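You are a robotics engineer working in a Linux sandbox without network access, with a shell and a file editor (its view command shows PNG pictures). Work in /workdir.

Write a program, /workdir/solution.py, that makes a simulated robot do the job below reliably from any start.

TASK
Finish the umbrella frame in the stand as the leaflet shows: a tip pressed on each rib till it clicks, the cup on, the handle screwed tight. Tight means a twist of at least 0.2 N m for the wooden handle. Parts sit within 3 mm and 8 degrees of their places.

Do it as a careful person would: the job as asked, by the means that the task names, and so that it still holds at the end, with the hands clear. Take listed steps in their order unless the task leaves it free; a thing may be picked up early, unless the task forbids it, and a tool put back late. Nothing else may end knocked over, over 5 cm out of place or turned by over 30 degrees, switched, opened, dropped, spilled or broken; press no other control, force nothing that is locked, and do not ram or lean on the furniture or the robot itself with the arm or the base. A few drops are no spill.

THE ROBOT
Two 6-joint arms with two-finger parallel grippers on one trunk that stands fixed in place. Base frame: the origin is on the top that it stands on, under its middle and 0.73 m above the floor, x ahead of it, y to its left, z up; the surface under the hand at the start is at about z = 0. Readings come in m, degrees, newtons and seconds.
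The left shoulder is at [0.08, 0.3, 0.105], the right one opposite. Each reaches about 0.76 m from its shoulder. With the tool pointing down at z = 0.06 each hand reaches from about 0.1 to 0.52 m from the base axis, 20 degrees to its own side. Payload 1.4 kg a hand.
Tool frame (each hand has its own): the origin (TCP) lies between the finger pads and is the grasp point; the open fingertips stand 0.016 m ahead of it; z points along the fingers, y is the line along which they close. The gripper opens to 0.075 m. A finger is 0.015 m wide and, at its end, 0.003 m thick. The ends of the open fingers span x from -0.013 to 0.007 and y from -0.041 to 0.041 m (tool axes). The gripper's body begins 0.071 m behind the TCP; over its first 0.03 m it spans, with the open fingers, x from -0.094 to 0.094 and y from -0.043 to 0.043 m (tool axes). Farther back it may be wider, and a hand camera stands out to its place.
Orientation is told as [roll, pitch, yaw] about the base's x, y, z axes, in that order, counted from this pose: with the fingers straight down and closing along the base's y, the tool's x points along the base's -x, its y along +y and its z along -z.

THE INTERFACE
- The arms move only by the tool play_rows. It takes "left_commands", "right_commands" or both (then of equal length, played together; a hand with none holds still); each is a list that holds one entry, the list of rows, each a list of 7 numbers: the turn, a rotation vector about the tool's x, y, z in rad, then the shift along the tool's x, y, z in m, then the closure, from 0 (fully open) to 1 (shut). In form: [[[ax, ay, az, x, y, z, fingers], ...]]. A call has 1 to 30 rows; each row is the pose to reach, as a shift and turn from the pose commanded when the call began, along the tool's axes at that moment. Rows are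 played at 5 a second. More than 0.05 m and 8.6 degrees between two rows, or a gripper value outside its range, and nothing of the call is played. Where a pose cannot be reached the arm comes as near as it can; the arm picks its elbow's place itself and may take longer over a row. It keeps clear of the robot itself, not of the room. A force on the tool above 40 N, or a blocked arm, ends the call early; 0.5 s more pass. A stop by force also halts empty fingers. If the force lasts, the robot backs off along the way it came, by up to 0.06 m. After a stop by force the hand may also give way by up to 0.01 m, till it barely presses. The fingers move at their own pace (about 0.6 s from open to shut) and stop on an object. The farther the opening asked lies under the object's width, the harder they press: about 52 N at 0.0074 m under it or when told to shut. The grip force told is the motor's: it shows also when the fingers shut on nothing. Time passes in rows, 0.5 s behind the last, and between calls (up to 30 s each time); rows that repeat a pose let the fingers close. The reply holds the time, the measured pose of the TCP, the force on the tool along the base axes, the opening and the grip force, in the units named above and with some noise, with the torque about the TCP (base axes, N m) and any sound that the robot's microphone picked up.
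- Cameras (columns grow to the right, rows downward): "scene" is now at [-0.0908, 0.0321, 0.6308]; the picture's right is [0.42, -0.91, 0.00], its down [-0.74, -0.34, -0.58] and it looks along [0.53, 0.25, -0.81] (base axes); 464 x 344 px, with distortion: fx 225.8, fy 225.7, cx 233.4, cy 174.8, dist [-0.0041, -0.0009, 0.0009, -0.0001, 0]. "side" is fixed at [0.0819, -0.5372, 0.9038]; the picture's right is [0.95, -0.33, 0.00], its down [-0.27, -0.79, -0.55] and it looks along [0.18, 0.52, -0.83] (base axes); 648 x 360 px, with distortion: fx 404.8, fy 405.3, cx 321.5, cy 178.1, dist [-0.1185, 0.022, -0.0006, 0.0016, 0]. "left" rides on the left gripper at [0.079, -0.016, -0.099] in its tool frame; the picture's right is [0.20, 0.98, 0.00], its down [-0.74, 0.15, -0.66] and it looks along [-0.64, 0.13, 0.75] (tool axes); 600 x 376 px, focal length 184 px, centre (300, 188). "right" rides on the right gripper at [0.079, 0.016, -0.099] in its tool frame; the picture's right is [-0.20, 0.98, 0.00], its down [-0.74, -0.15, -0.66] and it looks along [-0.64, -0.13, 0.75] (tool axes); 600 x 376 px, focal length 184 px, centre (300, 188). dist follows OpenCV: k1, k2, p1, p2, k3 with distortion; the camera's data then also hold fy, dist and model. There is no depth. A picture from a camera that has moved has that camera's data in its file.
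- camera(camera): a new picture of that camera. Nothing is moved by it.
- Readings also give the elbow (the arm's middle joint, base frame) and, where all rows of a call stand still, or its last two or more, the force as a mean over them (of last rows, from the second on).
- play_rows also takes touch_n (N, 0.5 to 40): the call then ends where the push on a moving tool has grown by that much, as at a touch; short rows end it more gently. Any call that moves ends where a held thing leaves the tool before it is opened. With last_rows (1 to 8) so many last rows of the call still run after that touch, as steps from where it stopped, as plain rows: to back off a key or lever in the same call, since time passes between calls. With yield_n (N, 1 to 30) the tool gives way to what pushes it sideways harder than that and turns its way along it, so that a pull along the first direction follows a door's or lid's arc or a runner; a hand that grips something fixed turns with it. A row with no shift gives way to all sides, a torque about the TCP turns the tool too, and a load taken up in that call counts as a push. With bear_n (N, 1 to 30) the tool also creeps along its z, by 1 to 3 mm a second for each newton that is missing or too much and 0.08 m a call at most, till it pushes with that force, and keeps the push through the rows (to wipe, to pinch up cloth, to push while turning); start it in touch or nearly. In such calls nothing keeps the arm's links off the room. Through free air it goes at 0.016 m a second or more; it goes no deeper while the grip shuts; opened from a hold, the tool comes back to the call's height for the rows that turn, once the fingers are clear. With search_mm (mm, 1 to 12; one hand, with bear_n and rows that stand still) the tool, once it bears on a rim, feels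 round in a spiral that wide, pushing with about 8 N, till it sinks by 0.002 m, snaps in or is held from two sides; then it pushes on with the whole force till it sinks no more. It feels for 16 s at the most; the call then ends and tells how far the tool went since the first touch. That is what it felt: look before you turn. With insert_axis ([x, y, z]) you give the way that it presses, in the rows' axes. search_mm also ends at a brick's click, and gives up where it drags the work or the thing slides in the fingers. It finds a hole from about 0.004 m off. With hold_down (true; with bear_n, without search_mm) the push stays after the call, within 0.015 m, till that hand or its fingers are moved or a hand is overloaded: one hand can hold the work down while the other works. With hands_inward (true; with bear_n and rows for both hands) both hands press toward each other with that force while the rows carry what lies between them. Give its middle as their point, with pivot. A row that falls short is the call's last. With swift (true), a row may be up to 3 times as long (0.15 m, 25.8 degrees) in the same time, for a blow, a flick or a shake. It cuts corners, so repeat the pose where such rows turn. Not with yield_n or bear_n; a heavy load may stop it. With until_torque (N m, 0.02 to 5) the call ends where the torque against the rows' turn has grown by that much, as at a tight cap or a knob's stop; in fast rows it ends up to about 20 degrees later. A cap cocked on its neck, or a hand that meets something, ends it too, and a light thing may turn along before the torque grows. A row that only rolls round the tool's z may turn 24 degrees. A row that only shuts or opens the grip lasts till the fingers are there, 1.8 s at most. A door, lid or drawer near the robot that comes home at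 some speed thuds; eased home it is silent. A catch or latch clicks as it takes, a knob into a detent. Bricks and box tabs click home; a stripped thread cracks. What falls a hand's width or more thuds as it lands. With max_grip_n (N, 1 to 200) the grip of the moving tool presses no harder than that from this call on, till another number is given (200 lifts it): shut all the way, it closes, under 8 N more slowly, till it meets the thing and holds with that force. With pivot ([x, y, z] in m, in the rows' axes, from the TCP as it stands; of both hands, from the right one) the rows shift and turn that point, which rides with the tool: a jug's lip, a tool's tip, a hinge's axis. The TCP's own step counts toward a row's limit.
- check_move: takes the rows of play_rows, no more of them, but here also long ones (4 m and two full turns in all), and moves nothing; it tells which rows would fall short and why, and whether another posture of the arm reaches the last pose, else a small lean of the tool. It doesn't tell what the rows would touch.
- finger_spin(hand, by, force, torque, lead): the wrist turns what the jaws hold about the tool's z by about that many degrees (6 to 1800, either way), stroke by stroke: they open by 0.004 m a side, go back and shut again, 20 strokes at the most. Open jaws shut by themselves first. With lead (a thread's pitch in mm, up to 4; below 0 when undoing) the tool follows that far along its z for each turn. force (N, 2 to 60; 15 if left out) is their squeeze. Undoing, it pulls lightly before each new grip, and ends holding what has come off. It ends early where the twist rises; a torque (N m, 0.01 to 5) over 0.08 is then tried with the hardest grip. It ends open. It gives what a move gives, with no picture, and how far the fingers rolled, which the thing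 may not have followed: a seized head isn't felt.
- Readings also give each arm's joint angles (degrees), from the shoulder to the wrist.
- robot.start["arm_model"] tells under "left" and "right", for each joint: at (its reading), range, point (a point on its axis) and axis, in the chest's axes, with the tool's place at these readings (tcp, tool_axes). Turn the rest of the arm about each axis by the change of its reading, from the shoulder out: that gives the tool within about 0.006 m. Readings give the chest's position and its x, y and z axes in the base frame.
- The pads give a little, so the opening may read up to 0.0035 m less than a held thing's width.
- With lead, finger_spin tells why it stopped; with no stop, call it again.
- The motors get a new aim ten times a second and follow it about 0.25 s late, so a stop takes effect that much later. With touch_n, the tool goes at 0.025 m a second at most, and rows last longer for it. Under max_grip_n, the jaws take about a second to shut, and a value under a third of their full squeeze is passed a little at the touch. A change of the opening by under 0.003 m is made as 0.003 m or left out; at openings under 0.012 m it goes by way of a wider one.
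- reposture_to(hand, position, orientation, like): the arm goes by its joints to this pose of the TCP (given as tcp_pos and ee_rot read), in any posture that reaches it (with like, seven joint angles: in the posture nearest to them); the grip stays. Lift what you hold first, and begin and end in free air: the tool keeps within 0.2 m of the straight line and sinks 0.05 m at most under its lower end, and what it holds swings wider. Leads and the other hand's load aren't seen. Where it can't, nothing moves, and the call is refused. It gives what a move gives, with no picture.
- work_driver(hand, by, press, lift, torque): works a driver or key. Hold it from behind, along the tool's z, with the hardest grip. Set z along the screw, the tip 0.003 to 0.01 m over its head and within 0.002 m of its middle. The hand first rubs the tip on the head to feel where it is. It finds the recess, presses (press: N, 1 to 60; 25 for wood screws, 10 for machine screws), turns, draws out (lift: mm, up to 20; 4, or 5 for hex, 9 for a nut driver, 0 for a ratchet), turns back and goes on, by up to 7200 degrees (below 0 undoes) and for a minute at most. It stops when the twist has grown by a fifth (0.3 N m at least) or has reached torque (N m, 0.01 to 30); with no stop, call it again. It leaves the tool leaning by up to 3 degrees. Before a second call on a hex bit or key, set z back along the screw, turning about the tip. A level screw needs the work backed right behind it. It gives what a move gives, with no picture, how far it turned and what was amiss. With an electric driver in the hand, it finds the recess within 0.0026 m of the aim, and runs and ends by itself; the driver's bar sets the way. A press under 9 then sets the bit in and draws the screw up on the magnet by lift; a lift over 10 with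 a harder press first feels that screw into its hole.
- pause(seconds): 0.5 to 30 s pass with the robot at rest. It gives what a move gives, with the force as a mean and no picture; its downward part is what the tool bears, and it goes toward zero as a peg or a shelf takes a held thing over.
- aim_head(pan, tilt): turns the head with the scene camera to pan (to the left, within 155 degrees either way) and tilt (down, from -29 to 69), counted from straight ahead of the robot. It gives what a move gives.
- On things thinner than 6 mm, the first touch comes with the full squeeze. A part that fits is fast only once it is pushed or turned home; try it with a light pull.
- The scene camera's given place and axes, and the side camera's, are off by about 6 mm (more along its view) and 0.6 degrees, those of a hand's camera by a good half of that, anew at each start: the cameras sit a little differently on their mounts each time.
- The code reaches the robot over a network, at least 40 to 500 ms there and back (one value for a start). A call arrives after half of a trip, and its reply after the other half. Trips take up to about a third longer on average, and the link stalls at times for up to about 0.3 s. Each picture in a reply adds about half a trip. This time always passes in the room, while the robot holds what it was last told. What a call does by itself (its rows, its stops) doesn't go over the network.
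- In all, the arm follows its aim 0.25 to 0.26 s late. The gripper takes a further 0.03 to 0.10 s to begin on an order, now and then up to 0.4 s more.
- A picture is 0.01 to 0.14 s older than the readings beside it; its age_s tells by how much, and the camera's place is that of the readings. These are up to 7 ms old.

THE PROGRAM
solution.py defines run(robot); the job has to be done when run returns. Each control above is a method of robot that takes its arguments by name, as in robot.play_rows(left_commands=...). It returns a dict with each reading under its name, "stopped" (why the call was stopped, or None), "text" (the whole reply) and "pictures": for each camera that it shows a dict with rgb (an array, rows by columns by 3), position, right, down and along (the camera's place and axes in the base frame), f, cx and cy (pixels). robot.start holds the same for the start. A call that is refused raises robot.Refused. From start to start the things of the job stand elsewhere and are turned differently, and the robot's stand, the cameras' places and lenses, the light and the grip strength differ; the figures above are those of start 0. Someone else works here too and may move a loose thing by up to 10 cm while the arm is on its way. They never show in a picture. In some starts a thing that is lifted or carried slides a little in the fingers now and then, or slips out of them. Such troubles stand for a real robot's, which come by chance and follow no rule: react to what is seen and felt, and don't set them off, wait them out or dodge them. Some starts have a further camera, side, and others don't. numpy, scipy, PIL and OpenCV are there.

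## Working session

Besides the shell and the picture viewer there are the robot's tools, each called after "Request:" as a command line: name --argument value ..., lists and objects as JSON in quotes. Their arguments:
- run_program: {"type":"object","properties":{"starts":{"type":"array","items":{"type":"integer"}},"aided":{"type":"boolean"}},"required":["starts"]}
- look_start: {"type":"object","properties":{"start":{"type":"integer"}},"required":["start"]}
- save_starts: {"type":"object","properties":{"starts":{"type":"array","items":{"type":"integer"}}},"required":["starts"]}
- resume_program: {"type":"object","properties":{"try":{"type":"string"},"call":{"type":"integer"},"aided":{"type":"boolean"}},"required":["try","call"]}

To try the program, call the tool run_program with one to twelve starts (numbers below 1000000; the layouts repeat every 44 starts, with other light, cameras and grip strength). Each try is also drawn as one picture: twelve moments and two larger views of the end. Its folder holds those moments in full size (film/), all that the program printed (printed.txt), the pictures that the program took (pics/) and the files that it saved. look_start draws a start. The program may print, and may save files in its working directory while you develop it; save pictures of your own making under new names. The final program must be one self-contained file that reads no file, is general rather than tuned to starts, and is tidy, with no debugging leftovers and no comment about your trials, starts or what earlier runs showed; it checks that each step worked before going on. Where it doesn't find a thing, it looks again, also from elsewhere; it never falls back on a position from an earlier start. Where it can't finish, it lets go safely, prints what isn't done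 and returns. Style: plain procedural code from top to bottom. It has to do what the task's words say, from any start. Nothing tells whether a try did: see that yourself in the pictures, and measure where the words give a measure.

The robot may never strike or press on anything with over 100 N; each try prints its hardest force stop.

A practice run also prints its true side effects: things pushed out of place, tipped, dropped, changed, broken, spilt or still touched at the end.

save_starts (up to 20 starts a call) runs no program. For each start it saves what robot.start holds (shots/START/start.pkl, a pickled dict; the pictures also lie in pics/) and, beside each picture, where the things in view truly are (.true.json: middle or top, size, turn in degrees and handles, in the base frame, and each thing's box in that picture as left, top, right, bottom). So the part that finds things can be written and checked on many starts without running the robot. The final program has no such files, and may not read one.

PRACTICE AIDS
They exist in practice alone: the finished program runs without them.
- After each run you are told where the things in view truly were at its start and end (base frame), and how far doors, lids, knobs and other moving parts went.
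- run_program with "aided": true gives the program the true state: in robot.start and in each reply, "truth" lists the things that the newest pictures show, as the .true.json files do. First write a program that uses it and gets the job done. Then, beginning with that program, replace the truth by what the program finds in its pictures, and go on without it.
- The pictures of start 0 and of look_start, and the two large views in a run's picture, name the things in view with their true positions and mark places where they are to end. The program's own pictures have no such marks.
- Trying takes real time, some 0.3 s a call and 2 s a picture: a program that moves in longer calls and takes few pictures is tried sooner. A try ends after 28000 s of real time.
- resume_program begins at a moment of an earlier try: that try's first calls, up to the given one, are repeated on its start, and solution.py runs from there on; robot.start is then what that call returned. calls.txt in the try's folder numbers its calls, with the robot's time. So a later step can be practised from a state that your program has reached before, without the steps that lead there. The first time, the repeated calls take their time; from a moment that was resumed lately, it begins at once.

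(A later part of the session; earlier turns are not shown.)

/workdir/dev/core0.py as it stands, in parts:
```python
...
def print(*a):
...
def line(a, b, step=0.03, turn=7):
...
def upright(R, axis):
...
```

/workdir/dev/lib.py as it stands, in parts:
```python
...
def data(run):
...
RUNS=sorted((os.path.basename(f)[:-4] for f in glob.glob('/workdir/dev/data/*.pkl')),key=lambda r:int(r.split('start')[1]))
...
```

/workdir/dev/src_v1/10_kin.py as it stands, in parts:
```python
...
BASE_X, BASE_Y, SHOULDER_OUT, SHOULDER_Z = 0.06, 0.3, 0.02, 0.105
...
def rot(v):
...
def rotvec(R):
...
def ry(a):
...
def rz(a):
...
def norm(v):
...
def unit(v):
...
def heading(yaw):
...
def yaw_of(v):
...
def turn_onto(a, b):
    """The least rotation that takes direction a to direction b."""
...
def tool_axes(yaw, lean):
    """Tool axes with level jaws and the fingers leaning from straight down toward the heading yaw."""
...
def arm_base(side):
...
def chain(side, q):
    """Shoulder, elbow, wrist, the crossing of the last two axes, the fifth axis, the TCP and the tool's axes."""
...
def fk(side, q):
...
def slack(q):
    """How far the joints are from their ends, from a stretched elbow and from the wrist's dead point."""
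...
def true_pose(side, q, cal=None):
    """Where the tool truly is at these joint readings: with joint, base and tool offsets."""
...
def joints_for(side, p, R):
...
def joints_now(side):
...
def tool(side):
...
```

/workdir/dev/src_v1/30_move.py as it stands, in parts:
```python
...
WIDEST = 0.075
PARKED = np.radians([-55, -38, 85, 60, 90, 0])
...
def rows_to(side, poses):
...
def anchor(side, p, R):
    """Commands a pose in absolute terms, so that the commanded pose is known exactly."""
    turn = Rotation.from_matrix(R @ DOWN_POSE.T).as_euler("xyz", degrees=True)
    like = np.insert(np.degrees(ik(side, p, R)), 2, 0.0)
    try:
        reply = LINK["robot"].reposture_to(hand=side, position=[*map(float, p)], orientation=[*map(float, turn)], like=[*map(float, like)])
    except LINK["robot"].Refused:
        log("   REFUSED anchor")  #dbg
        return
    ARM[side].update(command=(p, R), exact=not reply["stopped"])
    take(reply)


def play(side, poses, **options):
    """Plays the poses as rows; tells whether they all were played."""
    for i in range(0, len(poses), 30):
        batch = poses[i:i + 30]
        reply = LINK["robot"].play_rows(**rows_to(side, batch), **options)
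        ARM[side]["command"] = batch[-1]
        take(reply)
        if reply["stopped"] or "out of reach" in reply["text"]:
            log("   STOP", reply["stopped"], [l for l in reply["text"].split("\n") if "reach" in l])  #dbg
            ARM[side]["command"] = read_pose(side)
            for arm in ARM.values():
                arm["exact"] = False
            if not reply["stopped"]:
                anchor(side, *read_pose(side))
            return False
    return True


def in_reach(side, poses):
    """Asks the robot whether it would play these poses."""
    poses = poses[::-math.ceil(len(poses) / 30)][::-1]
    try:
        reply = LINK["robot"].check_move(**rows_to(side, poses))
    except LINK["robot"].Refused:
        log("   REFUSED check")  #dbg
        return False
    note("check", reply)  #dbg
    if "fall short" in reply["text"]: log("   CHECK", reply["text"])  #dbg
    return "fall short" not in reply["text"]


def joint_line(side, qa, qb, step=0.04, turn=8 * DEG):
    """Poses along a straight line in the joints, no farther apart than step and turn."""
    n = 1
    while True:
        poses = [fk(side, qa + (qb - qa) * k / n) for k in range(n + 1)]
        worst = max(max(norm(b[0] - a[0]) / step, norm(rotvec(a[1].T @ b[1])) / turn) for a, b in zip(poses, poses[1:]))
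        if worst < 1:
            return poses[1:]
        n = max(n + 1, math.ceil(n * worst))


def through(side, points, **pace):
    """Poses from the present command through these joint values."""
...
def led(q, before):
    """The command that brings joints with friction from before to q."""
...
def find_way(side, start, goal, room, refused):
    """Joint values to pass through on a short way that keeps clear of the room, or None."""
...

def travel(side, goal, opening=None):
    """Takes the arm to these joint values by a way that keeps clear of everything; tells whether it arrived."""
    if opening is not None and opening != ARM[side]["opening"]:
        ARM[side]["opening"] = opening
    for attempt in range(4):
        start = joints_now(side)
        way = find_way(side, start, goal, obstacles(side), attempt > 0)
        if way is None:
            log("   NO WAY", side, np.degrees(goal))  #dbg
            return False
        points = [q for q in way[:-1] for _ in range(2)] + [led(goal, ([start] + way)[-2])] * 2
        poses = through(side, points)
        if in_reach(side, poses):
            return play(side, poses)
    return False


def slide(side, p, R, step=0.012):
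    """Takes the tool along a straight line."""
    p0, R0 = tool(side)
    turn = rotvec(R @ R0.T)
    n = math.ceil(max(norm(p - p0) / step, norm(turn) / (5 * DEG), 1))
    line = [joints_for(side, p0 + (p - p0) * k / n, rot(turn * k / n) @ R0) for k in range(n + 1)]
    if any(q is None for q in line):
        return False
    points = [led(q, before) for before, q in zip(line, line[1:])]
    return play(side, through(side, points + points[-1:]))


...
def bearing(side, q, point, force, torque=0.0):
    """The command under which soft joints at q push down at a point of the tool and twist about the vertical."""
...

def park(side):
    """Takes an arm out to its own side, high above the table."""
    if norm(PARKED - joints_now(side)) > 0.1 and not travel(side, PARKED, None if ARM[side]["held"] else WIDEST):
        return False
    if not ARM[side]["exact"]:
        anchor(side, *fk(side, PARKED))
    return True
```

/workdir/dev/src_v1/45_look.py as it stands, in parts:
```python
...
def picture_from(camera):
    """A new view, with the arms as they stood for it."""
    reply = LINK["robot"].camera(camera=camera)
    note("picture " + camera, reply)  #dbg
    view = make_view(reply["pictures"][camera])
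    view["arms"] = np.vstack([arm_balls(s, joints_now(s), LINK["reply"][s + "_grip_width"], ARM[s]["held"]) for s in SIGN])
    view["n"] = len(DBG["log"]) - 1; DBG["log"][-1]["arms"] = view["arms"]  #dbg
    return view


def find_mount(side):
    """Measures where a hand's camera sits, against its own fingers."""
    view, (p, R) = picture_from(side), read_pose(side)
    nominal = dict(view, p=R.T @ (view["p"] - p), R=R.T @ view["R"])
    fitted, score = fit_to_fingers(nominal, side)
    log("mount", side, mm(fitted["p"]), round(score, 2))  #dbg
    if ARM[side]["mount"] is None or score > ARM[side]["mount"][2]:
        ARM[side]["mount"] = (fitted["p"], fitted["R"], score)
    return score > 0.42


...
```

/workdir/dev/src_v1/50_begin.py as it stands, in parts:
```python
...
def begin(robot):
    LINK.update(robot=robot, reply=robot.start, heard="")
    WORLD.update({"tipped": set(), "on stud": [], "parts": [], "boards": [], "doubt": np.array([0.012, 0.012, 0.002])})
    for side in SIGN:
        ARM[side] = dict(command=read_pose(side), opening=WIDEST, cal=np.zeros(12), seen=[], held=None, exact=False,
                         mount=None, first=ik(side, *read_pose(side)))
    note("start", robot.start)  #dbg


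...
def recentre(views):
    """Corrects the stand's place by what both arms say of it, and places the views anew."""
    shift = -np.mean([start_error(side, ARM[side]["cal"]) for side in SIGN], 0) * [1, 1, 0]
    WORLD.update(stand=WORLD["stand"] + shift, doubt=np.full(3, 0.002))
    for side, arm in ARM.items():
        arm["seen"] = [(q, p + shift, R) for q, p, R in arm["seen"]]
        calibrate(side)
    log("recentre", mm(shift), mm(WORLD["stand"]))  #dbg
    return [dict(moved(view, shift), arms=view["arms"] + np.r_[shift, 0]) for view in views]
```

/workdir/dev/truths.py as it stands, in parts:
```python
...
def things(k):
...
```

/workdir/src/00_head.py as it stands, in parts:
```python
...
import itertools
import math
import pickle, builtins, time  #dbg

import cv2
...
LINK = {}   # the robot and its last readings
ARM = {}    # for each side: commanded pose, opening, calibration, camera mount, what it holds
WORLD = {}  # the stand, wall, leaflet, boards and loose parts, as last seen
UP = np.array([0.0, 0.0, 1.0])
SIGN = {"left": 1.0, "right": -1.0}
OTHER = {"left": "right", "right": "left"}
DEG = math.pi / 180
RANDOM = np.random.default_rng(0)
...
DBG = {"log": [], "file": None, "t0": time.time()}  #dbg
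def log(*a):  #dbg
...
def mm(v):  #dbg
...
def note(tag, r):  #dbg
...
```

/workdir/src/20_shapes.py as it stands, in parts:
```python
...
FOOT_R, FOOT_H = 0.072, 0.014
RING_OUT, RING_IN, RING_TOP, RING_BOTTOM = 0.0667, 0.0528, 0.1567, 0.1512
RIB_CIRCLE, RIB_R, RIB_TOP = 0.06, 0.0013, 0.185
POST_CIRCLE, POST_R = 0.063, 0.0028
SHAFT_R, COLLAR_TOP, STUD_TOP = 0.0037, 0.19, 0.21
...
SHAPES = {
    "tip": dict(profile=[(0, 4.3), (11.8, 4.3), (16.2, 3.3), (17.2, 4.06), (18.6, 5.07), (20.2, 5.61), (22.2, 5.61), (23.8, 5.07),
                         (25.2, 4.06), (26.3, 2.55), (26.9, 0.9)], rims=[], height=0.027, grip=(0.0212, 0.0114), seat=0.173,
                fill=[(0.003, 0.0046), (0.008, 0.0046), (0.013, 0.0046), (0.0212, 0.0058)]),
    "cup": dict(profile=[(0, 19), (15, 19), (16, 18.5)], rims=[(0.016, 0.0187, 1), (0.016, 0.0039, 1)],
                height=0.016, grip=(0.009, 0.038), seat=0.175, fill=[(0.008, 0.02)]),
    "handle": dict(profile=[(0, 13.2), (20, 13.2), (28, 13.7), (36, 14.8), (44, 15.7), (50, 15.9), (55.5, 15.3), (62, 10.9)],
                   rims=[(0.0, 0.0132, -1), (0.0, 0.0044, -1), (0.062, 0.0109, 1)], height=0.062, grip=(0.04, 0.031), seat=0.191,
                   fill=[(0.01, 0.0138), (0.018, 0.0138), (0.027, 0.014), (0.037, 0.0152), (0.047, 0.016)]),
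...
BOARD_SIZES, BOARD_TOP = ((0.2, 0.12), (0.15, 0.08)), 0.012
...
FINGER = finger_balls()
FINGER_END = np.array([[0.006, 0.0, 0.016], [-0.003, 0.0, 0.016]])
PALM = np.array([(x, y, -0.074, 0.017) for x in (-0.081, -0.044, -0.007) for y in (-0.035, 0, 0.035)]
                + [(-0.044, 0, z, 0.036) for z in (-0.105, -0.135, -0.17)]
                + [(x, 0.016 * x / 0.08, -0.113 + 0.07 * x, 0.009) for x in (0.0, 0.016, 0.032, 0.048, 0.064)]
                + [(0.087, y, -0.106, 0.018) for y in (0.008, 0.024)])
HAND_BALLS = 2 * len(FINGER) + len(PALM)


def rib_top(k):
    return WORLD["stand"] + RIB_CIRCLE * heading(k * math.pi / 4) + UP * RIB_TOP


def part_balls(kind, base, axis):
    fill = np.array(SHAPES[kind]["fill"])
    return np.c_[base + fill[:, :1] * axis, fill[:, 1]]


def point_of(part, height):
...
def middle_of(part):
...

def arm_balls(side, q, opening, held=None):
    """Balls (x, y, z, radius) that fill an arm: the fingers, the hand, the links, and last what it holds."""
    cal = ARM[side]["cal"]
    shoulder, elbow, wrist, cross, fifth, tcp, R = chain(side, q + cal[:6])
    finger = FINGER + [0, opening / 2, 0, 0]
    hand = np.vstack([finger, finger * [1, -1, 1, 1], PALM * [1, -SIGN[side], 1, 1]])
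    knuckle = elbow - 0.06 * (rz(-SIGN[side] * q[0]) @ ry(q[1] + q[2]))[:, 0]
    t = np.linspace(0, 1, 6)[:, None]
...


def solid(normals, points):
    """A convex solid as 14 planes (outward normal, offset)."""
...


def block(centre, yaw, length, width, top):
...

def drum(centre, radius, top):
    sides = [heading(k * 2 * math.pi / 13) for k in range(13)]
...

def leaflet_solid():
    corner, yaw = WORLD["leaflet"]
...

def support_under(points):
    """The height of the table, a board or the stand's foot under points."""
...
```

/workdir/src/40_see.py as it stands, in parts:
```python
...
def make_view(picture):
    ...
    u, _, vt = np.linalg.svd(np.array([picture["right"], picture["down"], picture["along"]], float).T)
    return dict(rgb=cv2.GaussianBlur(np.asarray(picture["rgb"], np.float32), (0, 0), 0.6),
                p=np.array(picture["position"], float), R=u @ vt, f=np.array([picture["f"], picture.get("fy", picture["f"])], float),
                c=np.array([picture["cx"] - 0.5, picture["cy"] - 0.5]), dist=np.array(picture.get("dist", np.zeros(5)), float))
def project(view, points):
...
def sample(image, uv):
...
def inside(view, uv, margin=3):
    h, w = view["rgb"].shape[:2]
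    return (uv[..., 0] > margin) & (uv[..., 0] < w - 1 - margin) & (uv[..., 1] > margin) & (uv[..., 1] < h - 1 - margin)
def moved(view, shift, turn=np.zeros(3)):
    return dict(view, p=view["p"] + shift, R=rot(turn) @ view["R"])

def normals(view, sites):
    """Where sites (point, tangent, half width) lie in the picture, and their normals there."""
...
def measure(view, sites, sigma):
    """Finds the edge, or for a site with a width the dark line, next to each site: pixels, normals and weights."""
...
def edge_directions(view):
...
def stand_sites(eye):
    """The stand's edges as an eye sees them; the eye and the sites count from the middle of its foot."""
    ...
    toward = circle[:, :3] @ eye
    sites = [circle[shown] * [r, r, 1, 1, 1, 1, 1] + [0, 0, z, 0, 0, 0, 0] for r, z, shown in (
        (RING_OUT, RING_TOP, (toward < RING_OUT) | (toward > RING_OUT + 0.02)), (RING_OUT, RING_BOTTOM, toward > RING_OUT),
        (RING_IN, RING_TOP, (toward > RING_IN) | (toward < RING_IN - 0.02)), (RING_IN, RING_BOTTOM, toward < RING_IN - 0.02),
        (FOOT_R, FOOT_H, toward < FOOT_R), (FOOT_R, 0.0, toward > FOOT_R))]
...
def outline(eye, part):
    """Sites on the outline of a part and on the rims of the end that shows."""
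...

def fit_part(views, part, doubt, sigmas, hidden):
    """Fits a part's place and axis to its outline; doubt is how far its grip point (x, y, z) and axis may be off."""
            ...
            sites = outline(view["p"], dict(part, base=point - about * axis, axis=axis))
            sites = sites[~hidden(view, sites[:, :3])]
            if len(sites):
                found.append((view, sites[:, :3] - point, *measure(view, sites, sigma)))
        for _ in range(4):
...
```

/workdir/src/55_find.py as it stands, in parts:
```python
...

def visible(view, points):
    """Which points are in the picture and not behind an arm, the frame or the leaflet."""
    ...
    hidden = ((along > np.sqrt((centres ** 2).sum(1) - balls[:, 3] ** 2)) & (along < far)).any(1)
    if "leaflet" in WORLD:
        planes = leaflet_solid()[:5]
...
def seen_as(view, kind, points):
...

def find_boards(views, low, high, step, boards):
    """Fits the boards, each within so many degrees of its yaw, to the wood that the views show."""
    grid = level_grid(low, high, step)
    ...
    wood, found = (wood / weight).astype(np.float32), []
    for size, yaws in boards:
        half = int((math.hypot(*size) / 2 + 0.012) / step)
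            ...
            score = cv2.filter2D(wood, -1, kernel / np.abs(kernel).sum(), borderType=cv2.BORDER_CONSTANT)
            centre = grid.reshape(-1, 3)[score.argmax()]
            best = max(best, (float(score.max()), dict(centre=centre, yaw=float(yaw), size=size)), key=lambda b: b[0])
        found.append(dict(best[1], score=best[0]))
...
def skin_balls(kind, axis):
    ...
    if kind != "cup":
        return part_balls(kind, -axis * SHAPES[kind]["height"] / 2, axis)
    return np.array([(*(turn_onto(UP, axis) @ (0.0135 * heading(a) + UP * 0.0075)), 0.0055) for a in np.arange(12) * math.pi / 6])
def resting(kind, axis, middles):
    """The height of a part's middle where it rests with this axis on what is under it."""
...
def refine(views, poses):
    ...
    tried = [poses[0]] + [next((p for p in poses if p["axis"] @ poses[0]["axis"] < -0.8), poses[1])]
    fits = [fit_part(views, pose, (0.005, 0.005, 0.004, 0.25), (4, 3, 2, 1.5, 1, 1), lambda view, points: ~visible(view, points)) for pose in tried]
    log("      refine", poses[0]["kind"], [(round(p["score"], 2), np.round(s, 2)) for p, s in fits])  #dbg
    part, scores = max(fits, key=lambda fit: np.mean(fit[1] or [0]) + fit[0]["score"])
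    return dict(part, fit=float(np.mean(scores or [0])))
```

```bash
cd /workdir && python3 - <<'E'
s=open('src/20_shapes.py').read()
s=s.replace('''FINGER_END = np.array([[0.006, 0.0, 0.016], [-0.003, 0.0, 0.016]])
''','')
s=s.replace('''HAND_BALLS = 2 * len(FINGER) + len(PALM)
''','''FINGER_BALLS, HAND_BALLS = 2 * len(FINGER), 2 * len(FINGER) + len(PALM)
BODY = np.array([(-0.005 - 0.2 * z, 0, z, 0.05) for z in np.arange(0.08, 0.66, 0.035)] + [(0, 0, 0.01, 0.07)]
                + [(BASE_X, s * BASE_Y, z, 0.04) for s in (-1, 1) for z in (0.01, 0.035, 0.06)])
PLATES = [dict(centre=arm_base(side), yaw=0.0, size=(0.072, 0.2)) for side in SIGN]
CAGE = np.array([(*(RIB_CIRCLE * heading(a) + UP * 0.154), 0.008) for a in np.arange(40) * math.pi / 20]
                + [(*(POST_CIRCLE * heading((k + 0.25) * math.pi / 2) + UP * z), 0.004) for k in range(4) for z in np.arange(0.02, 0.15, 0.011)])
''')
s=s.replace('''def rib_top(k):
    return WORLD["stand"] + RIB_CIRCLE * heading(k * math.pi / 4) + UP * RIB_TOP
''','''def top_of(target):
    """The upper end of the stud, or of the rib with this number."""
    return WORLD["stand"] + (UP * STUD_TOP if target == "stud" else RIB_CIRCLE * heading(target * math.pi / 4) + UP * RIB_TOP)


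def seated(kind, target):
    return dict(kind=kind, base=top_of(target) * [1, 1, 0] + UP * SHAPES[kind]["seat"], axis=UP)


def in_tool(part, p, R):
    return dict(kind=part["kind"], base=(part["base"] - p) @ R, axis=part["axis"] @ R)


def in_world(held, p, R):
    return dict(kind=held["kind"], base=p + R @ held["base"], axis=R @ held["axis"])
''')
s=s.replace('''def part_balls(kind, base, axis):
    fill = np.array(SHAPES[kind]["fill"])
    return np.c_[base + fill[:, :1] * axis, fill[:, 1]]
''','''def part_balls(part):
    fill = np.array(SHAPES[part["kind"]]["fill"])
    return np.c_[part["base"] + fill[:, :1] * part["axis"], fill[:, 1]]
''')
a=s.index('def arm_balls('); b=s.index('def solid(')
s=s[:a]+'''def grip_point(part):
    return point_of(part, SHAPES[part["kind"]]["grip"][0])


def fingers_at(p, R, opening):
    finger = FINGER + [0, opening / 2, 0, 0]
    both = np.vstack([finger, finger * [1, -1, 1, 1]])
    return np.c_[p + both[:, :3] @ R.T, both[:, 3]]


def arm_balls(side, q, opening, held=None):
    """Balls (x, y, z, radius) that fill an arm: the fingers, the hand, the links, and last what it holds."""
    cal = ARM[side]["cal"]
    shoulder, elbow, wrist, cross, fifth, tcp, R = chain(side, q + cal[:6])
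    tcp = tcp + cal[6:9] + R @ cal[9:]
    knuckle = elbow - 0.06 * (rz(-SIGN[side] * q[0]) @ ry(q[1] + q[2]))[:, 0]
    t = np.linspace(0, 1, 6)[:, None]
    links = np.vstack([cross - 0.062 * fifth, (wrist + cross) / 2, wrist + t * (knuckle - wrist), elbow + t * (shoulder - elbow)])
    balls = [fingers_at(tcp, R, opening), np.c_[tcp + PALM[:, :3] * [1, -SIGN[side], 1] @ R.T, PALM[:, 3]],
             np.c_[links + cal[6:9], np.full(len(links), 0.048)]]
    return np.vstack(balls + ([part_balls(in_world(held, tcp, R))] if held else []))


'''+s[b:]
a=s.index('def drum('); b=s.index('def leaflet_solid(')
s=s[:a]+'''def cone(centre, radius, flare, top):
    sides = [heading(k * 2 * math.pi / 13) for k in range(13)]
    return solid([unit(n - flare * UP) for n in sides] + [UP], [centre + radius * n for n in sides] + [UP * top])


'''+s[b:]
a=s.index('def support_under(')
s=s[:a]+'''def support_under(points, margin=0.0):
    """The height of the table, a board, an arm's plate or the stand's foot under points or within a margin of them."""
    height = FOOT_H * (np.linalg.norm((points - WORLD["stand"])[..., :2], axis=-1) < FOOT_R + margin)
    for board in WORLD["boards"] + PLATES:
        local = (points - board["centre"]) @ rz(board["yaw"])
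        height = np.maximum(height, BOARD_TOP * ((np.abs(local[..., :2]) - np.array(board["size"]) / 2).max(-1) < margin))
    return height


def frame_balls(skip=None):
    """The ribs, the stud and what is already on them; skip names a rib's number or "stud"."""
    balls = [np.array([(*(top_of(k) - UP * d), 0.002) for d in (0.002, 0.008, 0.014, 0.02)]) for k in range(8) if k != skip]
    balls += [part_balls(seated("tip", k)) for k in WORLD["tipped"]]
    if skip != "stud":
        balls.append([(*(WORLD["stand"] + UP * z), r) for z, r in ((0.166, 0.008), (0.183, 0.009), (0.196, 0.005), (0.206, 0.005))])
        balls += [part_balls(seated(kind, "stud")) for kind in WORLD["on stud"]]
    return np.vstack(balls)


def board_pegs(board):
    if board["size"] == BOARD_SIZES[0]:
        spots = [(x, y, 0.018, 0.002) for x in (-0.075, -0.025, 0.025, 0.075) for y in (-0.03, 0.03)]
    else:
        spots = [(0.04, 0.0, 0.019, 0.006)]
    return np.array([(*(board["centre"] + rz(board["yaw"]) @ s[:3]), s[3]) for s in spots])


def obstacles(skip=None, floor=True, arm=None):
    """What there is to keep clear of, as solids and balls: all but skip, with or without the floor, and an arm."""
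    stand = WORLD["stand"]
    solids = [cone(stand, 0.014, 0.35, RING_TOP), leaflet_solid(), solid([heading(math.pi)], [heading(0) * WORLD["wall"]])]
    balls = [CAGE + np.r_[stand, 0], frame_balls(skip), *map(board_pegs, WORLD["boards"])]
    balls += [part_balls(part) for part in WORLD["parts"] if part is not skip]
    if floor:
        solids += [solid([UP], [0 * UP]), cone(stand, FOOT_R, 0.0, FOOT_H)]
        solids += [block(b["centre"], b["yaw"], *b["size"], BOARD_TOP) for b in WORLD["boards"] + PLATES]
    if arm:
        whole = arm_balls(arm, joints_now(arm), ARM[arm]["opening"], ARM[arm]["held"])
        balls.append(np.vstack([whole[:FINGER_BALLS:4], whole[FINGER_BALLS:]]) + [0, 0, 0, 0.012])
    return np.array(solids), np.vstack(balls)


def apart(balls, others):
    return float((cdist(balls[:, :3], others[:, :3]) - others[:, 3] - balls[:, 3:]).min())


def gap(balls, room):
    """How far these balls are from the nearest obstacle."""
    solids, others = room
    to_planes = (balls[:, :3] @ solids[..., :3].reshape(-1, 3).T - solids[..., 3].ravel()).reshape(len(balls), len(solids), -1)
    return min(float((to_planes.max(2) - balls[:, 3:]).min()), apart(balls, others))


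def clearance(side, q, opening, room, held=None, fingers=True):
    """How far an arm is from the room; the distance from the robot's own body counts for less."""
    balls = arm_balls(side, q, opening, held)
    own = min(apart(balls[:HAND_BALLS + 8], BODY), apart(balls[:HAND_BALLS], balls[HAND_BALLS + 8:HAND_BALLS + 14]) + 0.013)
    return min(gap(np.delete(balls, [HAND_BALLS + 12, HAND_BALLS + 13], 0)[0 if fingers else FINGER_BALLS:], room), own / 2.5)
'''
s=s.replace('grip=(0.04, 0.031)','grip=(0.046, 0.0315)')
open('src/20_shapes.py','w').write(s)

s=open('src/30_move.py').read()
a=s.index('def travel('); b=s.index('def slide(')
s=s[:a]+'''def travel(side, goal, opening=None, then=()):
    """Takes the arm to these joint values, clear of everything, if it can go on from there; tells whether it arrived."""
    arm, other = ARM[side], OTHER[side]
    opening = arm["opening"] if opening is None else opening
    blocked = min(apart(arm_balls(side, q, opening), arm_balls(other, joints_now(other), ARM[other]["opening"])) for q in (goal, *then)) < 0.03
    for attempt in range(4):
        if (blocked or attempt == 2) and goal is not PARKED:
            park(other)
        start, before = joints_now(side), arm["opening"]
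        arm["opening"] = opening
        way = find_way(side, start, goal, obstacles(arm=other), attempt > 0)
        if way:
            poses = through(side, [q for q in way[:-1] for _ in range(2)] + [led(goal, ([start] + way)[-2])] * 2)
            ahead = [fk(side, q) for q in (goal, *then)]
            share = reachable(side, poses, ahead)
            if share == 1:
                return play(side, poses)
        else: log("   NO WAY", side, np.degrees(goal))  #dbg
        arm["opening"] = before
        if way and share > 0.8 and attempt > 0:
            break
    return False


'''+s[b:]
a=s.index('def in_reach('); b=s.index('def joint_line(')
s=s[:a]+'''def reachable(side, poses, ahead=()):
    """Asks the robot what share of these poses, and of those ahead of them, it would play."""
    poses = [*poses[::-math.ceil(len(poses) / (30 - len(ahead)))][::-1], *ahead]
    try:
        reply = LINK["robot"].check_move(**rows_to(side, poses))
    except LINK["robot"].Refused:
        log("   REFUSED check")  #dbg
        return 0.0
    note("check", reply)  #dbg
    if "fall short" not in reply["text"]:
        return 1.0
    log("   CHECK", len(poses), reply["text"][:150])  #dbg
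    row = re.search(r"\\d+", reply["text"].split("fall short")[1])
    return (int(row.group()) - 1) / len(poses) if row else 0.0


'''+s[b:]
s=s.replace('''def park(side):
    """Takes an arm out to its own side, high above the table."""
    if norm(PARKED - joints_now(side)) > 0.1 and not travel(side, PARKED, None if ARM[side]["held"] else WIDEST):
        return False
    if not ARM[side]["exact"]:
        anchor(side, *fk(side, PARKED))
    return True''','''def park(side):
    """Takes an arm out to its own side, high above the table."""
    return norm(PARKED - joints_now(side)) < 0.1 or travel(side, PARKED)''')
s=s.replace('''    ARM[side].update(command=(p, R), exact=not reply["stopped"])
''','''    ARM[side]["command"] = (p, R)
''')
s=s.replace('''            for arm in ARM.values():
                arm["exact"] = False
''','')
open('src/30_move.py','w').write(s)
s=open('src/00_head.py').read().replace('import math\n','import math\nimport re\n'); open('src/00_head.py','w').write(s)

s=open('src/40_see.py').read()
s=s.replace('''    sites = [circle[shown] * [r, r, 1, 1, 1, 1, 1] + [0, 0, z, 0, 0, 0, 0] for r, z, shown in (
        (RING_OUT, RING_TOP, (toward < RING_OUT) | (toward > RING_OUT + 0.02)), (RING_OUT, RING_BOTTOM, toward > RING_OUT),
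        (RING_IN, RING_TOP, (toward > RING_IN) | (toward < RING_IN - 0.02)), (RING_IN, RING_BOTTOM, toward < RING_IN - 0.02),''','''    near, far = (RING_TOP, RING_BOTTOM) if eye[2] > RING_BOTTOM else (RING_BOTTOM, RING_TOP)
    sites = [circle[shown] * [r, r, 1, 1, 1, 1, 1] + [0, 0, z, 0, 0, 0, 0] for r, z, shown in (
        (RING_OUT, near, (toward < RING_OUT) | (toward > RING_OUT + 0.02)), (RING_OUT, far, toward > RING_OUT),
        (RING_IN, near, (toward > RING_IN) | (toward < RING_IN - 0.02)), (RING_IN, far, toward < RING_IN - 0.02),''')
s=s.replace('''def fit_part(views, part, doubt, sigmas, hidden):''','''def fit_part(views, part, doubt, sigmas):''')
s=s.replace('''            sites = sites[~hidden(view, sites[:, :3])]
            if len(sites):
                found.append((view, sites[:, :3] - point, *measure(view, sites, sigma)))''','''            pixels, n, w = measure(view, sites, sigma)
            shown = visible(view, sites[:, :3])
            found.append((view, sites[shown, :3] - point, pixels[shown], n[shown], w[shown]))''')
s+='''

def track(views, poses, shifts, doubt):
    """The best fit of a part near any of these poses, shifted by any of these shifts, and how well each view shows it."""
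    scores = np.zeros((len(poses), len(shifts)))
    for view in views:
        directions = edge_directions(view)
        for i, pose in enumerate(poses):
            sites = outline(view["p"], pose)
            n, shown = normals(view, sites)[1], visible(view, sites[:, :3])
            met = sample(directions, project(view, sites[:, :3] + shifts[:, None]))
            scores[i] += (met * np.c_[n[:, 0] ** 2 - n[:, 1] ** 2, 2 * n[:, 0] * n[:, 1]]).sum(2) @ shown / max(shown.sum(), 25)
            if pose["kind"] != "cup":
                scores[i] += 0.4 * seen_as(view, pose["kind"], part_balls(pose)[:, :3] + shifts[:, None]).mean(1)
    starts = [dict(poses[i], base=poses[i]["base"] + shifts[scores[i].argmax()]) for i in np.argsort(-scores.max(1))[:3]]
    return max((fit_part(views, start, doubt, (2.5, 2, 1.5, 1, 1)) for start in starts), key=lambda fit: sum(fit[1]))
'''
open('src/40_see.py','w').write(s)

s=open('src/45_look.py').read()
s=s.replace('''    view["arms"] = np.vstack([arm_balls(s, joints_now(s), LINK["reply"][s + "_grip_width"], ARM[s]["held"]) for s in SIGN])
    view["n"] = len(DBG["log"]) - 1; DBG["log"][-1]["arms"] = view["arms"]  #dbg''','''    view["arms"] = np.vstack([arm_balls(side, joints_now(side), 0.0)[FINGER_BALLS:] for side in SIGN])
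    view["hands"] = {side: (*tool(side), LINK["reply"][side + "_grip_width"]) for side in SIGN}
    view["n"] = len(DBG["log"]) - 1; DBG["log"][-1].update(arms=view["arms"], hands=view["hands"])  #dbg''')
open('src/45_look.py','w').write(s)

s=open('src/50_begin.py').read()
s=s.replace('''"parts": [], "boards": [], "doubt"''','''"parts": [], "boards": [], "refuted": [], "failed": [], "installs": {},
                  "doubt"''').replace(''' held=None, exact=False,
                         mount=None, first''',''' held=None, mount=None,
                         first''')
s=s.replace('''    return [dict(moved(view, shift), arms=view["arms"] + np.r_[shift, 0]) for view in views]''','''    return [moved(view, shift) for view in views]''')
open('src/50_begin.py','w').write(s)
s=open('src/40_see.py').read()
s=s.replace('''    return dict(view, p=view["p"] + shift, R=rot(turn) @ view["R"])''','''    return dict(view, p=view["p"] + shift, R=rot(turn) @ view["R"])''')
open('src/40_see.py','w').write(s)

s=open('src/55_find.py').read()
a=s.index('def visible('); b=s.index('    if "leaflet" in WORLD:')
s=s[:a]+'''def behind_fingers(eye, points, p, R, width):
    eye, sight = (eye - p) @ R, (points - eye) @ R
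    hidden = np.zeros(len(points), bool)
    for side, (beyond, end) in itertools.product((-1, 1), ((0.0012, 0.017), (0.005, 0.014), (0.012, -0.016), (0.022, -0.045))):
        t = (side * (width / 2 + beyond) - eye[1]) / (sight[:, 1] + 1e-9)
        x, z = eye[0] + t * sight[:, 0], eye[2] + t * sight[:, 2]
        hidden |= (t > 0) & (t < 1) & (x < 0.0085) & (z < end) & (z > -0.075) & (x > z - 0.025)
    return hidden


def visible(view, points):
    """Which points are in the picture and not behind an arm, the frame or the leaflet."""
    eye, flat = view["p"], points.reshape(-1, 3)
    shaft = [(0, 0, z, 0.014) for z in np.arange(0.03, 0.15, 0.02)]
    balls = np.vstack([view["arms"], np.vstack([CAGE[:40], shaft]) + np.r_[WORLD["stand"], 0], frame_balls(view.get("target"))])
    balls = balls[np.linalg.norm(balls[:, :3] - eye, axis=1) > balls[:, 3] + 0.03].astype(np.float32)
    shown = inside(view, project(view, flat)) & ((flat - eye) @ view["R"][:, 2] > 0.02)
    sight, centres = (flat[shown] - eye).astype(np.float32), balls[:, :3] - eye.astype(np.float32)
    far = np.linalg.norm(sight, axis=1, keepdims=True)
    along = sight / far @ centres.T
    hidden = ((along > np.sqrt((centres ** 2).sum(1) - balls[:, 3] ** 2)) & (along < far)).any(1)
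    for hand in view["hands"].values():
        hidden |= behind_fingers(eye, flat[shown], *hand)
'''+s[b:]
s=s.replace('''part_balls(kind, -axis * SHAPES[kind]["height"] / 2, axis)''','''part_balls(dict(kind=kind, base=-axis * SHAPES[kind]["height"] / 2, axis=axis))''')
s=s.replace('''(4, 3, 2, 1.5, 1, 1), lambda view, points: ~visible(view, points)) for pose in tried]''','''(4, 3, 2, 1.5, 1, 1)) for pose in tried]''')
s=s.replace('''    part, scores = max(fits, key=lambda fit: np.mean(fit[1] or [0]) + fit[0]["score"])
    return dict(part, fit=float(np.mean(scores or [0])))''','''    part, scores = max(fits, key=lambda fit: np.mean(fit[1]) + fit[0]["score"])
    return dict(part, fit=scores[-1])''')
s=s.replace('''def find_boards(views, low, high, step, boards):
    """Fits the boards, each within so many degrees of its yaw, to the wood that the views show."""''','''def find_boards(views, low, high, step, boards):
    """Fits the boards (size, yaws to try, where it was last seen or None) to the wood that the views show."""''')
s=s.replace('for size, yaws in boards:','for size, yaws, last in boards:')
s=s.replace('''            centre = grid.reshape(-1, 3)[score.argmax()]
''','''            if last:
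                score = score - 60 * (((grid - last["centre"]) ** 2).sum(2) + (0.1 * (yaw - last["yaw"])) ** 2)
            centre = grid.reshape(-1, 3)[score.argmax()]
''')
open('src/55_find.py','w').write(s)
E
cat > src/60_plan.py <<'E'


# ---------------------------------------------------------------- choosing grasps and poses

PAD_POINT = np.array([-0.001, 0.0, 0.006])
APPROACH, HOVER = 0.04, 0.016


def comfort(side, q, opening, room, held=None, fingers=True):
    """How far a pose is from obstacles and from the joints' ends: 1 at best, under 0 where it can't be taken."""
    free = (slack(q) - 3 * DEG) / (15 * DEG)
    return free if free < 0 else min(1.0, free, (clearance(side, q, opening, room, held, fingers) - 0.003) / 0.012)


def is_standing(part):
    return part["axis"][2] > 0.75


def grasp_axes(part):
    """Tool axes with the jaws across a part, each with how much it is to be preferred."""
    axis = part["axis"]
    if abs(axis[2]) > 0.75:
        tilt = turn_onto(UP, axis * np.sign(axis[2]))
        return [(tilt @ tool_axes(yaw * DEG, lean * DEG), 1 - abs(lean - 28) / 150)
                for yaw in range(0, 360, 15) for lean in (-20, 0, 18, 28, 40)]
    return [(rot(axis * roll * DEG) @ tool_axes(yaw_of(axis) + flip, lean * DEG), 1 - abs(lean + 5) / 150 - abs(roll) / 50)
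            for flip in (0, math.pi) for lean in range(-35, 46, 10) for roll in (0, -12, 12, -24, 24)]


def grasp_with(part, R, room):
    """The pose with these axes that has the part between the pads and the fingers clear of what is under and around it."""
    point, width = grip_point(part), SHAPES[part["kind"]]["grip"][1]
    p = point - R @ PAD_POINT
    for spare, margin, merit in ((0.012, 0.003, 1.0), (0.008, 0.0015, 0.6), (0.005, 0.0002, 0.2)):
        balls = np.vstack([fingers_at(p, R, width + spare), fingers_at(p, R, width - 0.002)])
        rise = (support_under(balls[:, :3], balls[:, 3] + margin) + balls[:, 3] - balls[:, 2]).max()
        x, _, z = PAD_POINT - R[2] * max(rise, 0)
        balls[:, 2] += max(rise, 0)
        if z < 0.0135 and z - 0.0175 < x < 0.004 and min(gap(balls, room), apart(balls, BODY)) > margin:
            return dict(p=p + UP * max(rise, 0), R=R, opening=width + spare, touches=rise > -0.001, merit=merit)
    return None


def picks(part):
    """The ways in which the arms can pick a part up."""
    around, room, found = obstacles(part, floor=False), obstacles(part), []
    for R, liking in grasp_axes(part):
        sides = [side for side in SIGN if slack(joints_for(side, grip_point(part), R)) > 0]
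        grasp = sides and grasp_with(part, R, around)
        for side in sides if grasp else ():
            low = comfort(side, joints_for(side, grasp["p"], R), grasp["opening"], room, fingers=False)
            for back in (UP, unit(UP * 0.3 - R[:, 2])) if low > 0 else ():
                high = comfort(side, joints_for(side, grasp["p"] + back * APPROACH, R), grasp["opening"], room)
                if high > 0 and gap(fingers_at(grasp["p"] + back * 0.015, R, grasp["opening"]), around) > 0:
                    failures = sum(s == side and norm(p - grasp["p"]) < 0.015 and norm(rotvec(axes.T @ R)) < 17 * DEG
                                   for s, p, axes in WORLD["failed"])
                    merit = liking * (0.1 + min(low, high, grasp["merit"])) * 0.3 ** failures
                    found.append(dict(grasp, part=part, side=side, back=back, merit=merit))
                    break
    return found


def lean_of(held):
    """How far the tool leans when it holds this part upright."""
    return math.atan2(-held["axis"][0], -held["axis"][2])


def over(held, target, yaw, height):
    """The tool pose that holds a part upright on a target's axis, its lower end at this height."""
    R = tool_axes(yaw, lean_of(held))
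    R = turn_onto(R @ held["axis"], UP) @ R
    return top_of(target) * [1, 1, 0] + UP * height - R @ held["base"], R


def installs(side, held, target):
    """The headings under which an arm can put what it holds onto a target, with their merits, the best first."""
    shape, room, found = SHAPES[held["kind"]], obstacles(target), []
    for yaw in np.radians(np.arange(0, 360, 12)):
        low, high = (joints_for(side, *over(held, target, yaw, z)) for z in (shape["seat"], top_of(target)[2] + HOVER + 0.015))
        if min(slack(low), slack(high)) > 0:
            merit = min(comfort(side, q, shape["grip"][1] + 0.012, room) for q in (low, high))
            if merit > 0 and held["kind"] == "tip":
                pressed = bearing(side, low, grip_point(held), 26)
                merit = min(merit, 0.5 + slack(pressed) / (20 * DEG), 0.5 + apart(arm_balls(side, pressed, 0.0)[:HAND_BALLS + 8], BODY) / 0.04)
            if merit > 0:
                found.append((merit + 0.2 * min(slack(low), 0.6) - 0.1 * abs(low[4] - math.pi / 2) * min(merit, 1), yaw))
    return sorted(found, reverse=True)


def install_merit(side, held, target):
    """The best merit of installing a part that is held about like this."""
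    step = round(lean_of(held) / (10 * DEG))
    key = (side, held["kind"], step, target, len(WORLD["tipped"]))
    if key not in WORLD["installs"]:
        axis = tool_axes(0, step * 10 * DEG)[2]
        typical = dict(held, axis=axis, base=PAD_POINT + [0, 0, 0.003] - axis * SHAPES[held["kind"]]["grip"][0])
        WORLD["installs"][key] = max([0.0] + [merit for merit, _ in installs(side, typical, target)])
    return WORLD["installs"][key]


def open_targets(kind):
    """Where a part may go next: the first four tips go on neighbouring ribs."""
    if kind != "tip":
        return ["stud"]
    done = WORLD["tipped"]
    return [k for k in range(8) if k not in done and (not 0 < len(done) < 4 or {(k - 1) % 8, (k + 1) % 8} & done)]


def direct_merit(pick):
    """How good a pick is for taking its part straight to the frame; 0 where that can't be done."""
    held = in_tool(pick["part"], pick["p"], pick["R"])
    return pick["merit"] * min(1.0, max(install_merit(pick["side"], held, target) for target in open_targets(held["kind"])))


def is_at(pick):
    p, R = tool(pick["side"])
    return norm(pick["p"] + pick["back"] * APPROACH - p) < 0.025 and norm(rotvec(R.T @ pick["R"])) < 15 * DEG


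def choose(kind):
    """The next pick: lying parts before standing ones, and one that leads straight to the frame before one that doesn't."""
    best, top = None, 0.0
    for part in (part for part in WORLD["parts"] if part["kind"] == kind):
        for pick in picks(part):
            pick["direct"] = direct_merit(pick) > 0.04
            merit = direct_merit(pick) + 0.1 if pick["direct"] else 0.1 * pick["merit"] * 0.3 ** part.get("shifted", 0)
            merit *= (0.04 if kind == "tip" and is_standing(part) else 1) * (2.5 if is_at(pick) else 1) * min(1.0, part["score"] / 0.4) ** 4
            if merit > top:
                best, top = pick, merit
    return best


def set_downs(side, held):
    """Tool poses that lay the held part on a free spot of the table, those from which it can be fitted first."""
    room, found, lean = obstacles(), [], lean_of(held)
    stands = abs(lean) < 48 * DEG or held["kind"] == "cup" and abs(lean) > 132 * DEG
    for _ in range(600):
        spot = np.array([RANDOM.uniform(0.12, 0.55), RANDOM.uniform(-0.42, 0.42), 0.0])
        R = tool_axes(RANDOM.uniform(-math.pi, math.pi), (lean + math.pi / 2) % math.pi - math.pi / 2 if stands else lean - math.copysign(math.pi / 2, lean))
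        p = spot - R @ grip_point(held)
        part = in_world(held, p, R)
        p = p + UP * (resting(held["kind"], part["axis"], middle_of(part)[None])[0] - middle_of(part)[2])
        opening = SHAPES[held["kind"]]["grip"][1] + 0.012
        if support_under(spot, 0.055) == 0 and gap(np.array([[*spot[:2], 0.06, 0.05]]), room) > 0:
            merit = min(comfort(side, joints_for(side, p + UP * z, R), opening, room, fingers=False) for z in (0.005, APPROACH))
            if merit > 0.2:
                found.append((merit - 0.5 * norm(spot - tool(side)[0]), p, R))
    found = sorted(found, key=lambda f: -f[0])[:40]
    return sorted(((0.1 * merit + max([0.0, *map(direct_merit, picks(in_world(held, p, R)))]), p, R) for merit, p, R in found), key=lambda f: -f[0])


def watch_merit(side, q, target, points):
    """How well this arm's camera would see points of what the other hand holds, across that hand's own view."""
    other = OTHER[side]
    (p, R), (p2, R2) = true_pose(side, q), tool(other)
    eye, own_eye = p + R @ ARM[side]["mount"][0], p2 + R2 @ ARM[other]["mount"][0]
    arms = np.vstack([arm_balls(s, joints, 0.0)[FINGER_BALLS:] for s, joints in ((side, q), (other, joints_now(other)))])
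    hands = {side: (p, R, WIDEST), other: (p2, R2, LINK["reply"][other + "_grip_width"])}
    view = dict(ARM[side]["lens"], p=eye, R=R @ ARM[side]["mount"][1], arms=arms, hands=hands, target=target)
    cross = norm(np.cross(unit((points[0] - eye) * [1, 1, 0]), unit((points[0] - own_eye) * [1, 1, 0])))
    stand = visible(view, stand_sites(eye - WORLD["stand"])[::4, :3] * 1.0 + WORLD["stand"] + unit(eye - WORLD["stand"]) * 0.02).mean()
    return visible(view, points).mean() ** 2 * min(1.0, stand / 0.6) ** 2 * (0.3 + 0.7 * cross) * 0.16 / max(norm(points[0] - eye), 0.16)


def watch_poses(side, target, points):
    """Joint values from which an arm can watch these points, with their merits, the best first."""
    room, found = obstacles(arm=OTHER[side]), []
    for bearing_to, far, rise, aside, lean in itertools.product(np.radians(np.arange(0, 360, 20)), (0.15, 0.19, 0.24), (0.2, 0.5),
                                                                (-0.6, 0, 0.6), (0.55, 0.85)):
        R = tool_axes(bearing_to + aside, lean)
        eye = points[0] - far * (math.cos(rise) * heading(bearing_to) - math.sin(rise) * UP)
        q = joints_for(side, eye - R @ ARM[side]["mount"][0], R)
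        if slack(q) > 5 * DEG and clearance(side, q, WIDEST, room) > 0.014:
            found.append((watch_merit(side, q, target, points), q))
    return sorted(found, key=lambda f: -f[0])
E
python3 - <<'E'
s=open('/workdir/src/45_look.py').read()
s=s.replace('''        ARM[side]["mount"] = (fitted["p"], fitted["R"], score)''','''        ARM[side].update(mount=(fitted["p"], fitted["R"], score), lens={key: view[key] for key in ("f", "c", "dist", "size")})''')
open('/workdir/src/45_look.py','w').write(s)
s=open('/workdir/src/40_see.py').read()
s=s.replace('''(0, 0), 0.6),
''','''(0, 0), 0.6), size=np.shape(picture["rgb"])[:2],
''').replace('h, w = view["rgb"].shape[:2]','h, w = view["size"]')
open('/workdir/src/40_see.py','w').write(s)
E
cat > dev/v7.py <<'E'
exec(open('/workdir/dev/lib.py').read())
D=data(RUNS[0]); 
for s in SIGN: ARM[s]['cal']=np.zeros(12)
def world(T):
    g = lambda n: [t for t in T if t["name"] == n]
    WORLD.update(stand=np.array(g("frame stand")[0]["centre"]) * [1, 1, 0],failed=[],installs={},tipped=set())
    WORLD["wall"] = WORLD["stand"][0] + 0.35
    l = g("tipping leaflet")[0]; yaw = (l["yaw"] + 90) * DEG
    WORLD["leaflet"] = (np.array(l["centre"]) * [1, 1, 0] - heading(yaw) * 0.0965 + heading(yaw + math.pi / 2) * 0.21, yaw)
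    WORLD["boards"] = [dict(centre=np.array(t["centre"]) * [1, 1, 0], yaw=(t["yaw"] + 90) * DEG, size=s) for n, s in zip(("tip board", "handle board"), BOARD_SIZES) for t in g(n)]
    WORLD["parts"] = []
    for n, kind in (("red rib tip", "tip"), ("silver tip cup", "cup"), ("wooden handle", "handle")):
        for t in g(n):
            tilt=t["tilt"]; yaw=(t["yaw"]+180)*DEG
            if kind=='cup' and tilt>5:
                b=min(WORLD['boards'],key=lambda b:norm(b['centre']-t['centre'])); loc=(t['centre']-b['centre'])@rz(b['yaw']); k=np.argmax(np.abs(loc[:2])-np.array(b['size'])/2); yaw=yaw_of(rz(b['yaw'])[:,k]*np.sign(loc[k]))
            a = UP * math.cos(tilt * DEG) + heading(yaw) * math.sin(tilt * DEG)
            WORLD["parts"].append(dict(kind=kind, base=np.array(t["centre"]) - a * SHAPES[kind]["height"] / 2, axis=a,score=0.7))
if __name__=='__main__':
  for k in range(int(sys.argv[1]),int(sys.argv[2])):
    world(things(k)); t0=time.time(); line=[]
    for part in sorted(WORLD['parts'],key=lambda p:(p['kind']!='tip',p['kind'],is_standing(p))):
        WORLD['tipped']=set() if part['kind']=='tip' else set(range(8))
        P=picks(part); d=max([0,*map(direct_merit,P)]); m=max([0]+[p['merit'] for p in P])
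        tag=part['kind'][0].upper() if is_standing(part) else part['kind'][0]
        line.append('%s%.1f'%(tag,d) if d>0.3 else '%s(%.2f/%.2f@%d,%d)'%(tag,d,m,*mm(middle_of(part)[:2])))
    print(k,' '.join(line),round(time.time()-t0,1),flush=True)
E
python3 dev/v7.py 0 17 > dev/o1.txt & python3 dev/v7.py 17 34 > dev/o2.txt; wait; cat dev/o1.txt dev/o2.txt
```

```text
0 t1.1 t(0.00/0.00@174,170) t0.4 t0.5 T1.1 T1.1 T1.1 C1.0 h(0.02/0.33@405,25) 2.1
1 t1.0 t(0.27/0.81@111,75) t(0.00/0.00@108,273) t0.8 T1.1 T1.1 T1.1 T1.1 C0.7 h0.7 3.1
2 t(0.00/0.00@473,235) t(0.00/0.00@522,4) t0.7 t1.0 T1.0 T1.1 T1.0 T1.0 C1.0 h(0.00/0.53@466,-227) 2.6
3 t(0.22/0.65@433,142) t1.0 t(0.16/0.16@376,-211) t(0.00/0.36@556,-96) T1.1 T1.1 T1.1 T1.1 C0.9 h(0.00/0.50@456,-288) 2.0
4 t(0.11/0.36@471,76) t1.1 t0.8 t1.0 T1.1 T1.1 T1.1 T1.1 C1.0 h1.0 3.1
5 t1.1 t0.4 t0.7 T1.1 T1.1 T1.1 T1.1 C1.0 h0.8 2.1
6 t0.6 t0.7 t1.1 t0.5 T1.0 T1.1 T1.0 T1.0 C1.0 h1.1 2.9
7 t(0.00/0.00@272,169) t(0.00/0.00@539,111) t0.4 t0.5 T1.1 T1.1 T1.1 T1.1 C1.0 h0.7 2.0
8 t(0.14/0.14@594,127) t0.8 t(0.00/0.00@471,171) t0.8 T1.1 T1.1 T1.1 T1.1 C(0.00/0.00@512,139) h0.9 2.2
9 t0.3 t0.4 t0.4 t(0.17/0.30@399,244) T1.1 T1.1 C1.0 h1.1 2.1
10 t0.8 t(0.12/0.39@353,193) t0.5 t(0.00/0.00@555,38) T1.1 T1.1 T1.1 T1.1 C1.0 h0.7 2.6
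11 t1.1 t0.7 t(0.00/0.00@529,-8) t(0.00/0.26@517,45) T1.0 T1.1 T1.0 T1.0 C1.0 h0.5 2.4
12 t0.8 t(0.05/0.14@326,-69) t0.3 t0.5 T1.1 T1.1 T1.1 T1.1 C1.0 h(0.14/0.14@440,-59) 2.0
13 t1.0 t1.0 t0.4 t1.1 T1.1 T1.1 T1.1 T1.1 C1.0 h(0.17/0.83@278,-133) 3.4
14 t1.0 t0.6 t0.6 T1.0 T1.1 T1.0 T1.0 C0.8 h(0.15/0.71@514,13) 2.5
15 t(0.00/0.39@508,-28) t1.1 t(0.00/0.00@626,-1) t0.3 T1.1 T1.1 T1.0 T1.1 C1.0 h0.7 2.9
16 t0.7 t1.1 t0.5 t0.6 T1.1 C1.0 h0.6 2.7
17 t0.8 t0.8 t0.6 t1.0 T1.1 T1.1 T1.1 T1.1 C0.8 h1.0 2.1
18 t0.6 t0.6 C1.0 h0.9 1.3
19 t1.0 t0.9 t1.0 t0.8 T1.1 T1.1 T1.1 C1.0 h0.5 2.6
20 t0.7 t0.8 t0.8 t(0.14/0.22@184,101) T1.1 T1.1 T1.1 T1.1 C1.0 h0.4 2.7
21 t1.0 t0.4 t(0.20/0.20@134,303) t(0.00/0.00@364,107) T1.1 T1.1 T1.1 T1.1 C1.0 h(0.00/0.32@359,-70) 1.9
22 t1.0 t0.5 t0.5 t1.0 T1.1 T1.1 T1.1 T1.1 C1.0 h0.6 2.1
23 t0.4 t1.1 t1.1 t0.9 T1.0 T1.1 T1.0 T1.0 C1.0 h0.3 3.0
24 t1.1 t0.6 t0.6 t1.0 T1.1 T1.1 T1.1 T1.1 C1.0 h0.3 2.5
25 t1.1 t0.5 t1.1 t(0.00/0.13@37,92) T1.1 T1.1 T1.1 T1.1 C(0.00/0.00@84,-40) h(0.18/0.29@100,66) 2.7
26 t0.6 t(0.00/0.81@249,36) T1.1 T1.1 T1.1 T1.1 C1.0 h0.8 1.5
27 t(0.20/0.46@155,284) t1.0 t0.4 T1.1 T1.1 T1.1 T1.1 C1.0 h1.1 2.6
28 t1.0 t(0.00/0.00@443,118) t0.7 T1.1 T1.1 T1.1 C1.0 h0.4 2.1
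29 t0.4 t0.6 t0.3 t1.0 T1.1 T1.1 T1.1 T1.1 C0.8 h(0.21/0.76@335,-155) 2.5
30 t0.8 t0.7 t(0.00/0.00@231,269) t0.9 T1.1 T1.1 T1.1 T1.1 C1.0 h0.8 2.4
31 t(0.10/0.76@393,183) t(0.05/0.08@364,99) T1.1 T1.1 T1.1 C1.0 h(0.29/0.53@417,-162) 1.4
32 t1.0 t1.0 t0.8 t(0.00/0.00@63,43) T1.0 T1.1 T1.0 T1.0 C1.0 h0.7 2.6
33 t0.4 t0.9 t0.5 T1.1 T1.1 T1.1 T1.1 C(0.21/0.40@258,-26) h(0.00/0.00@264,-61) 1.8
```

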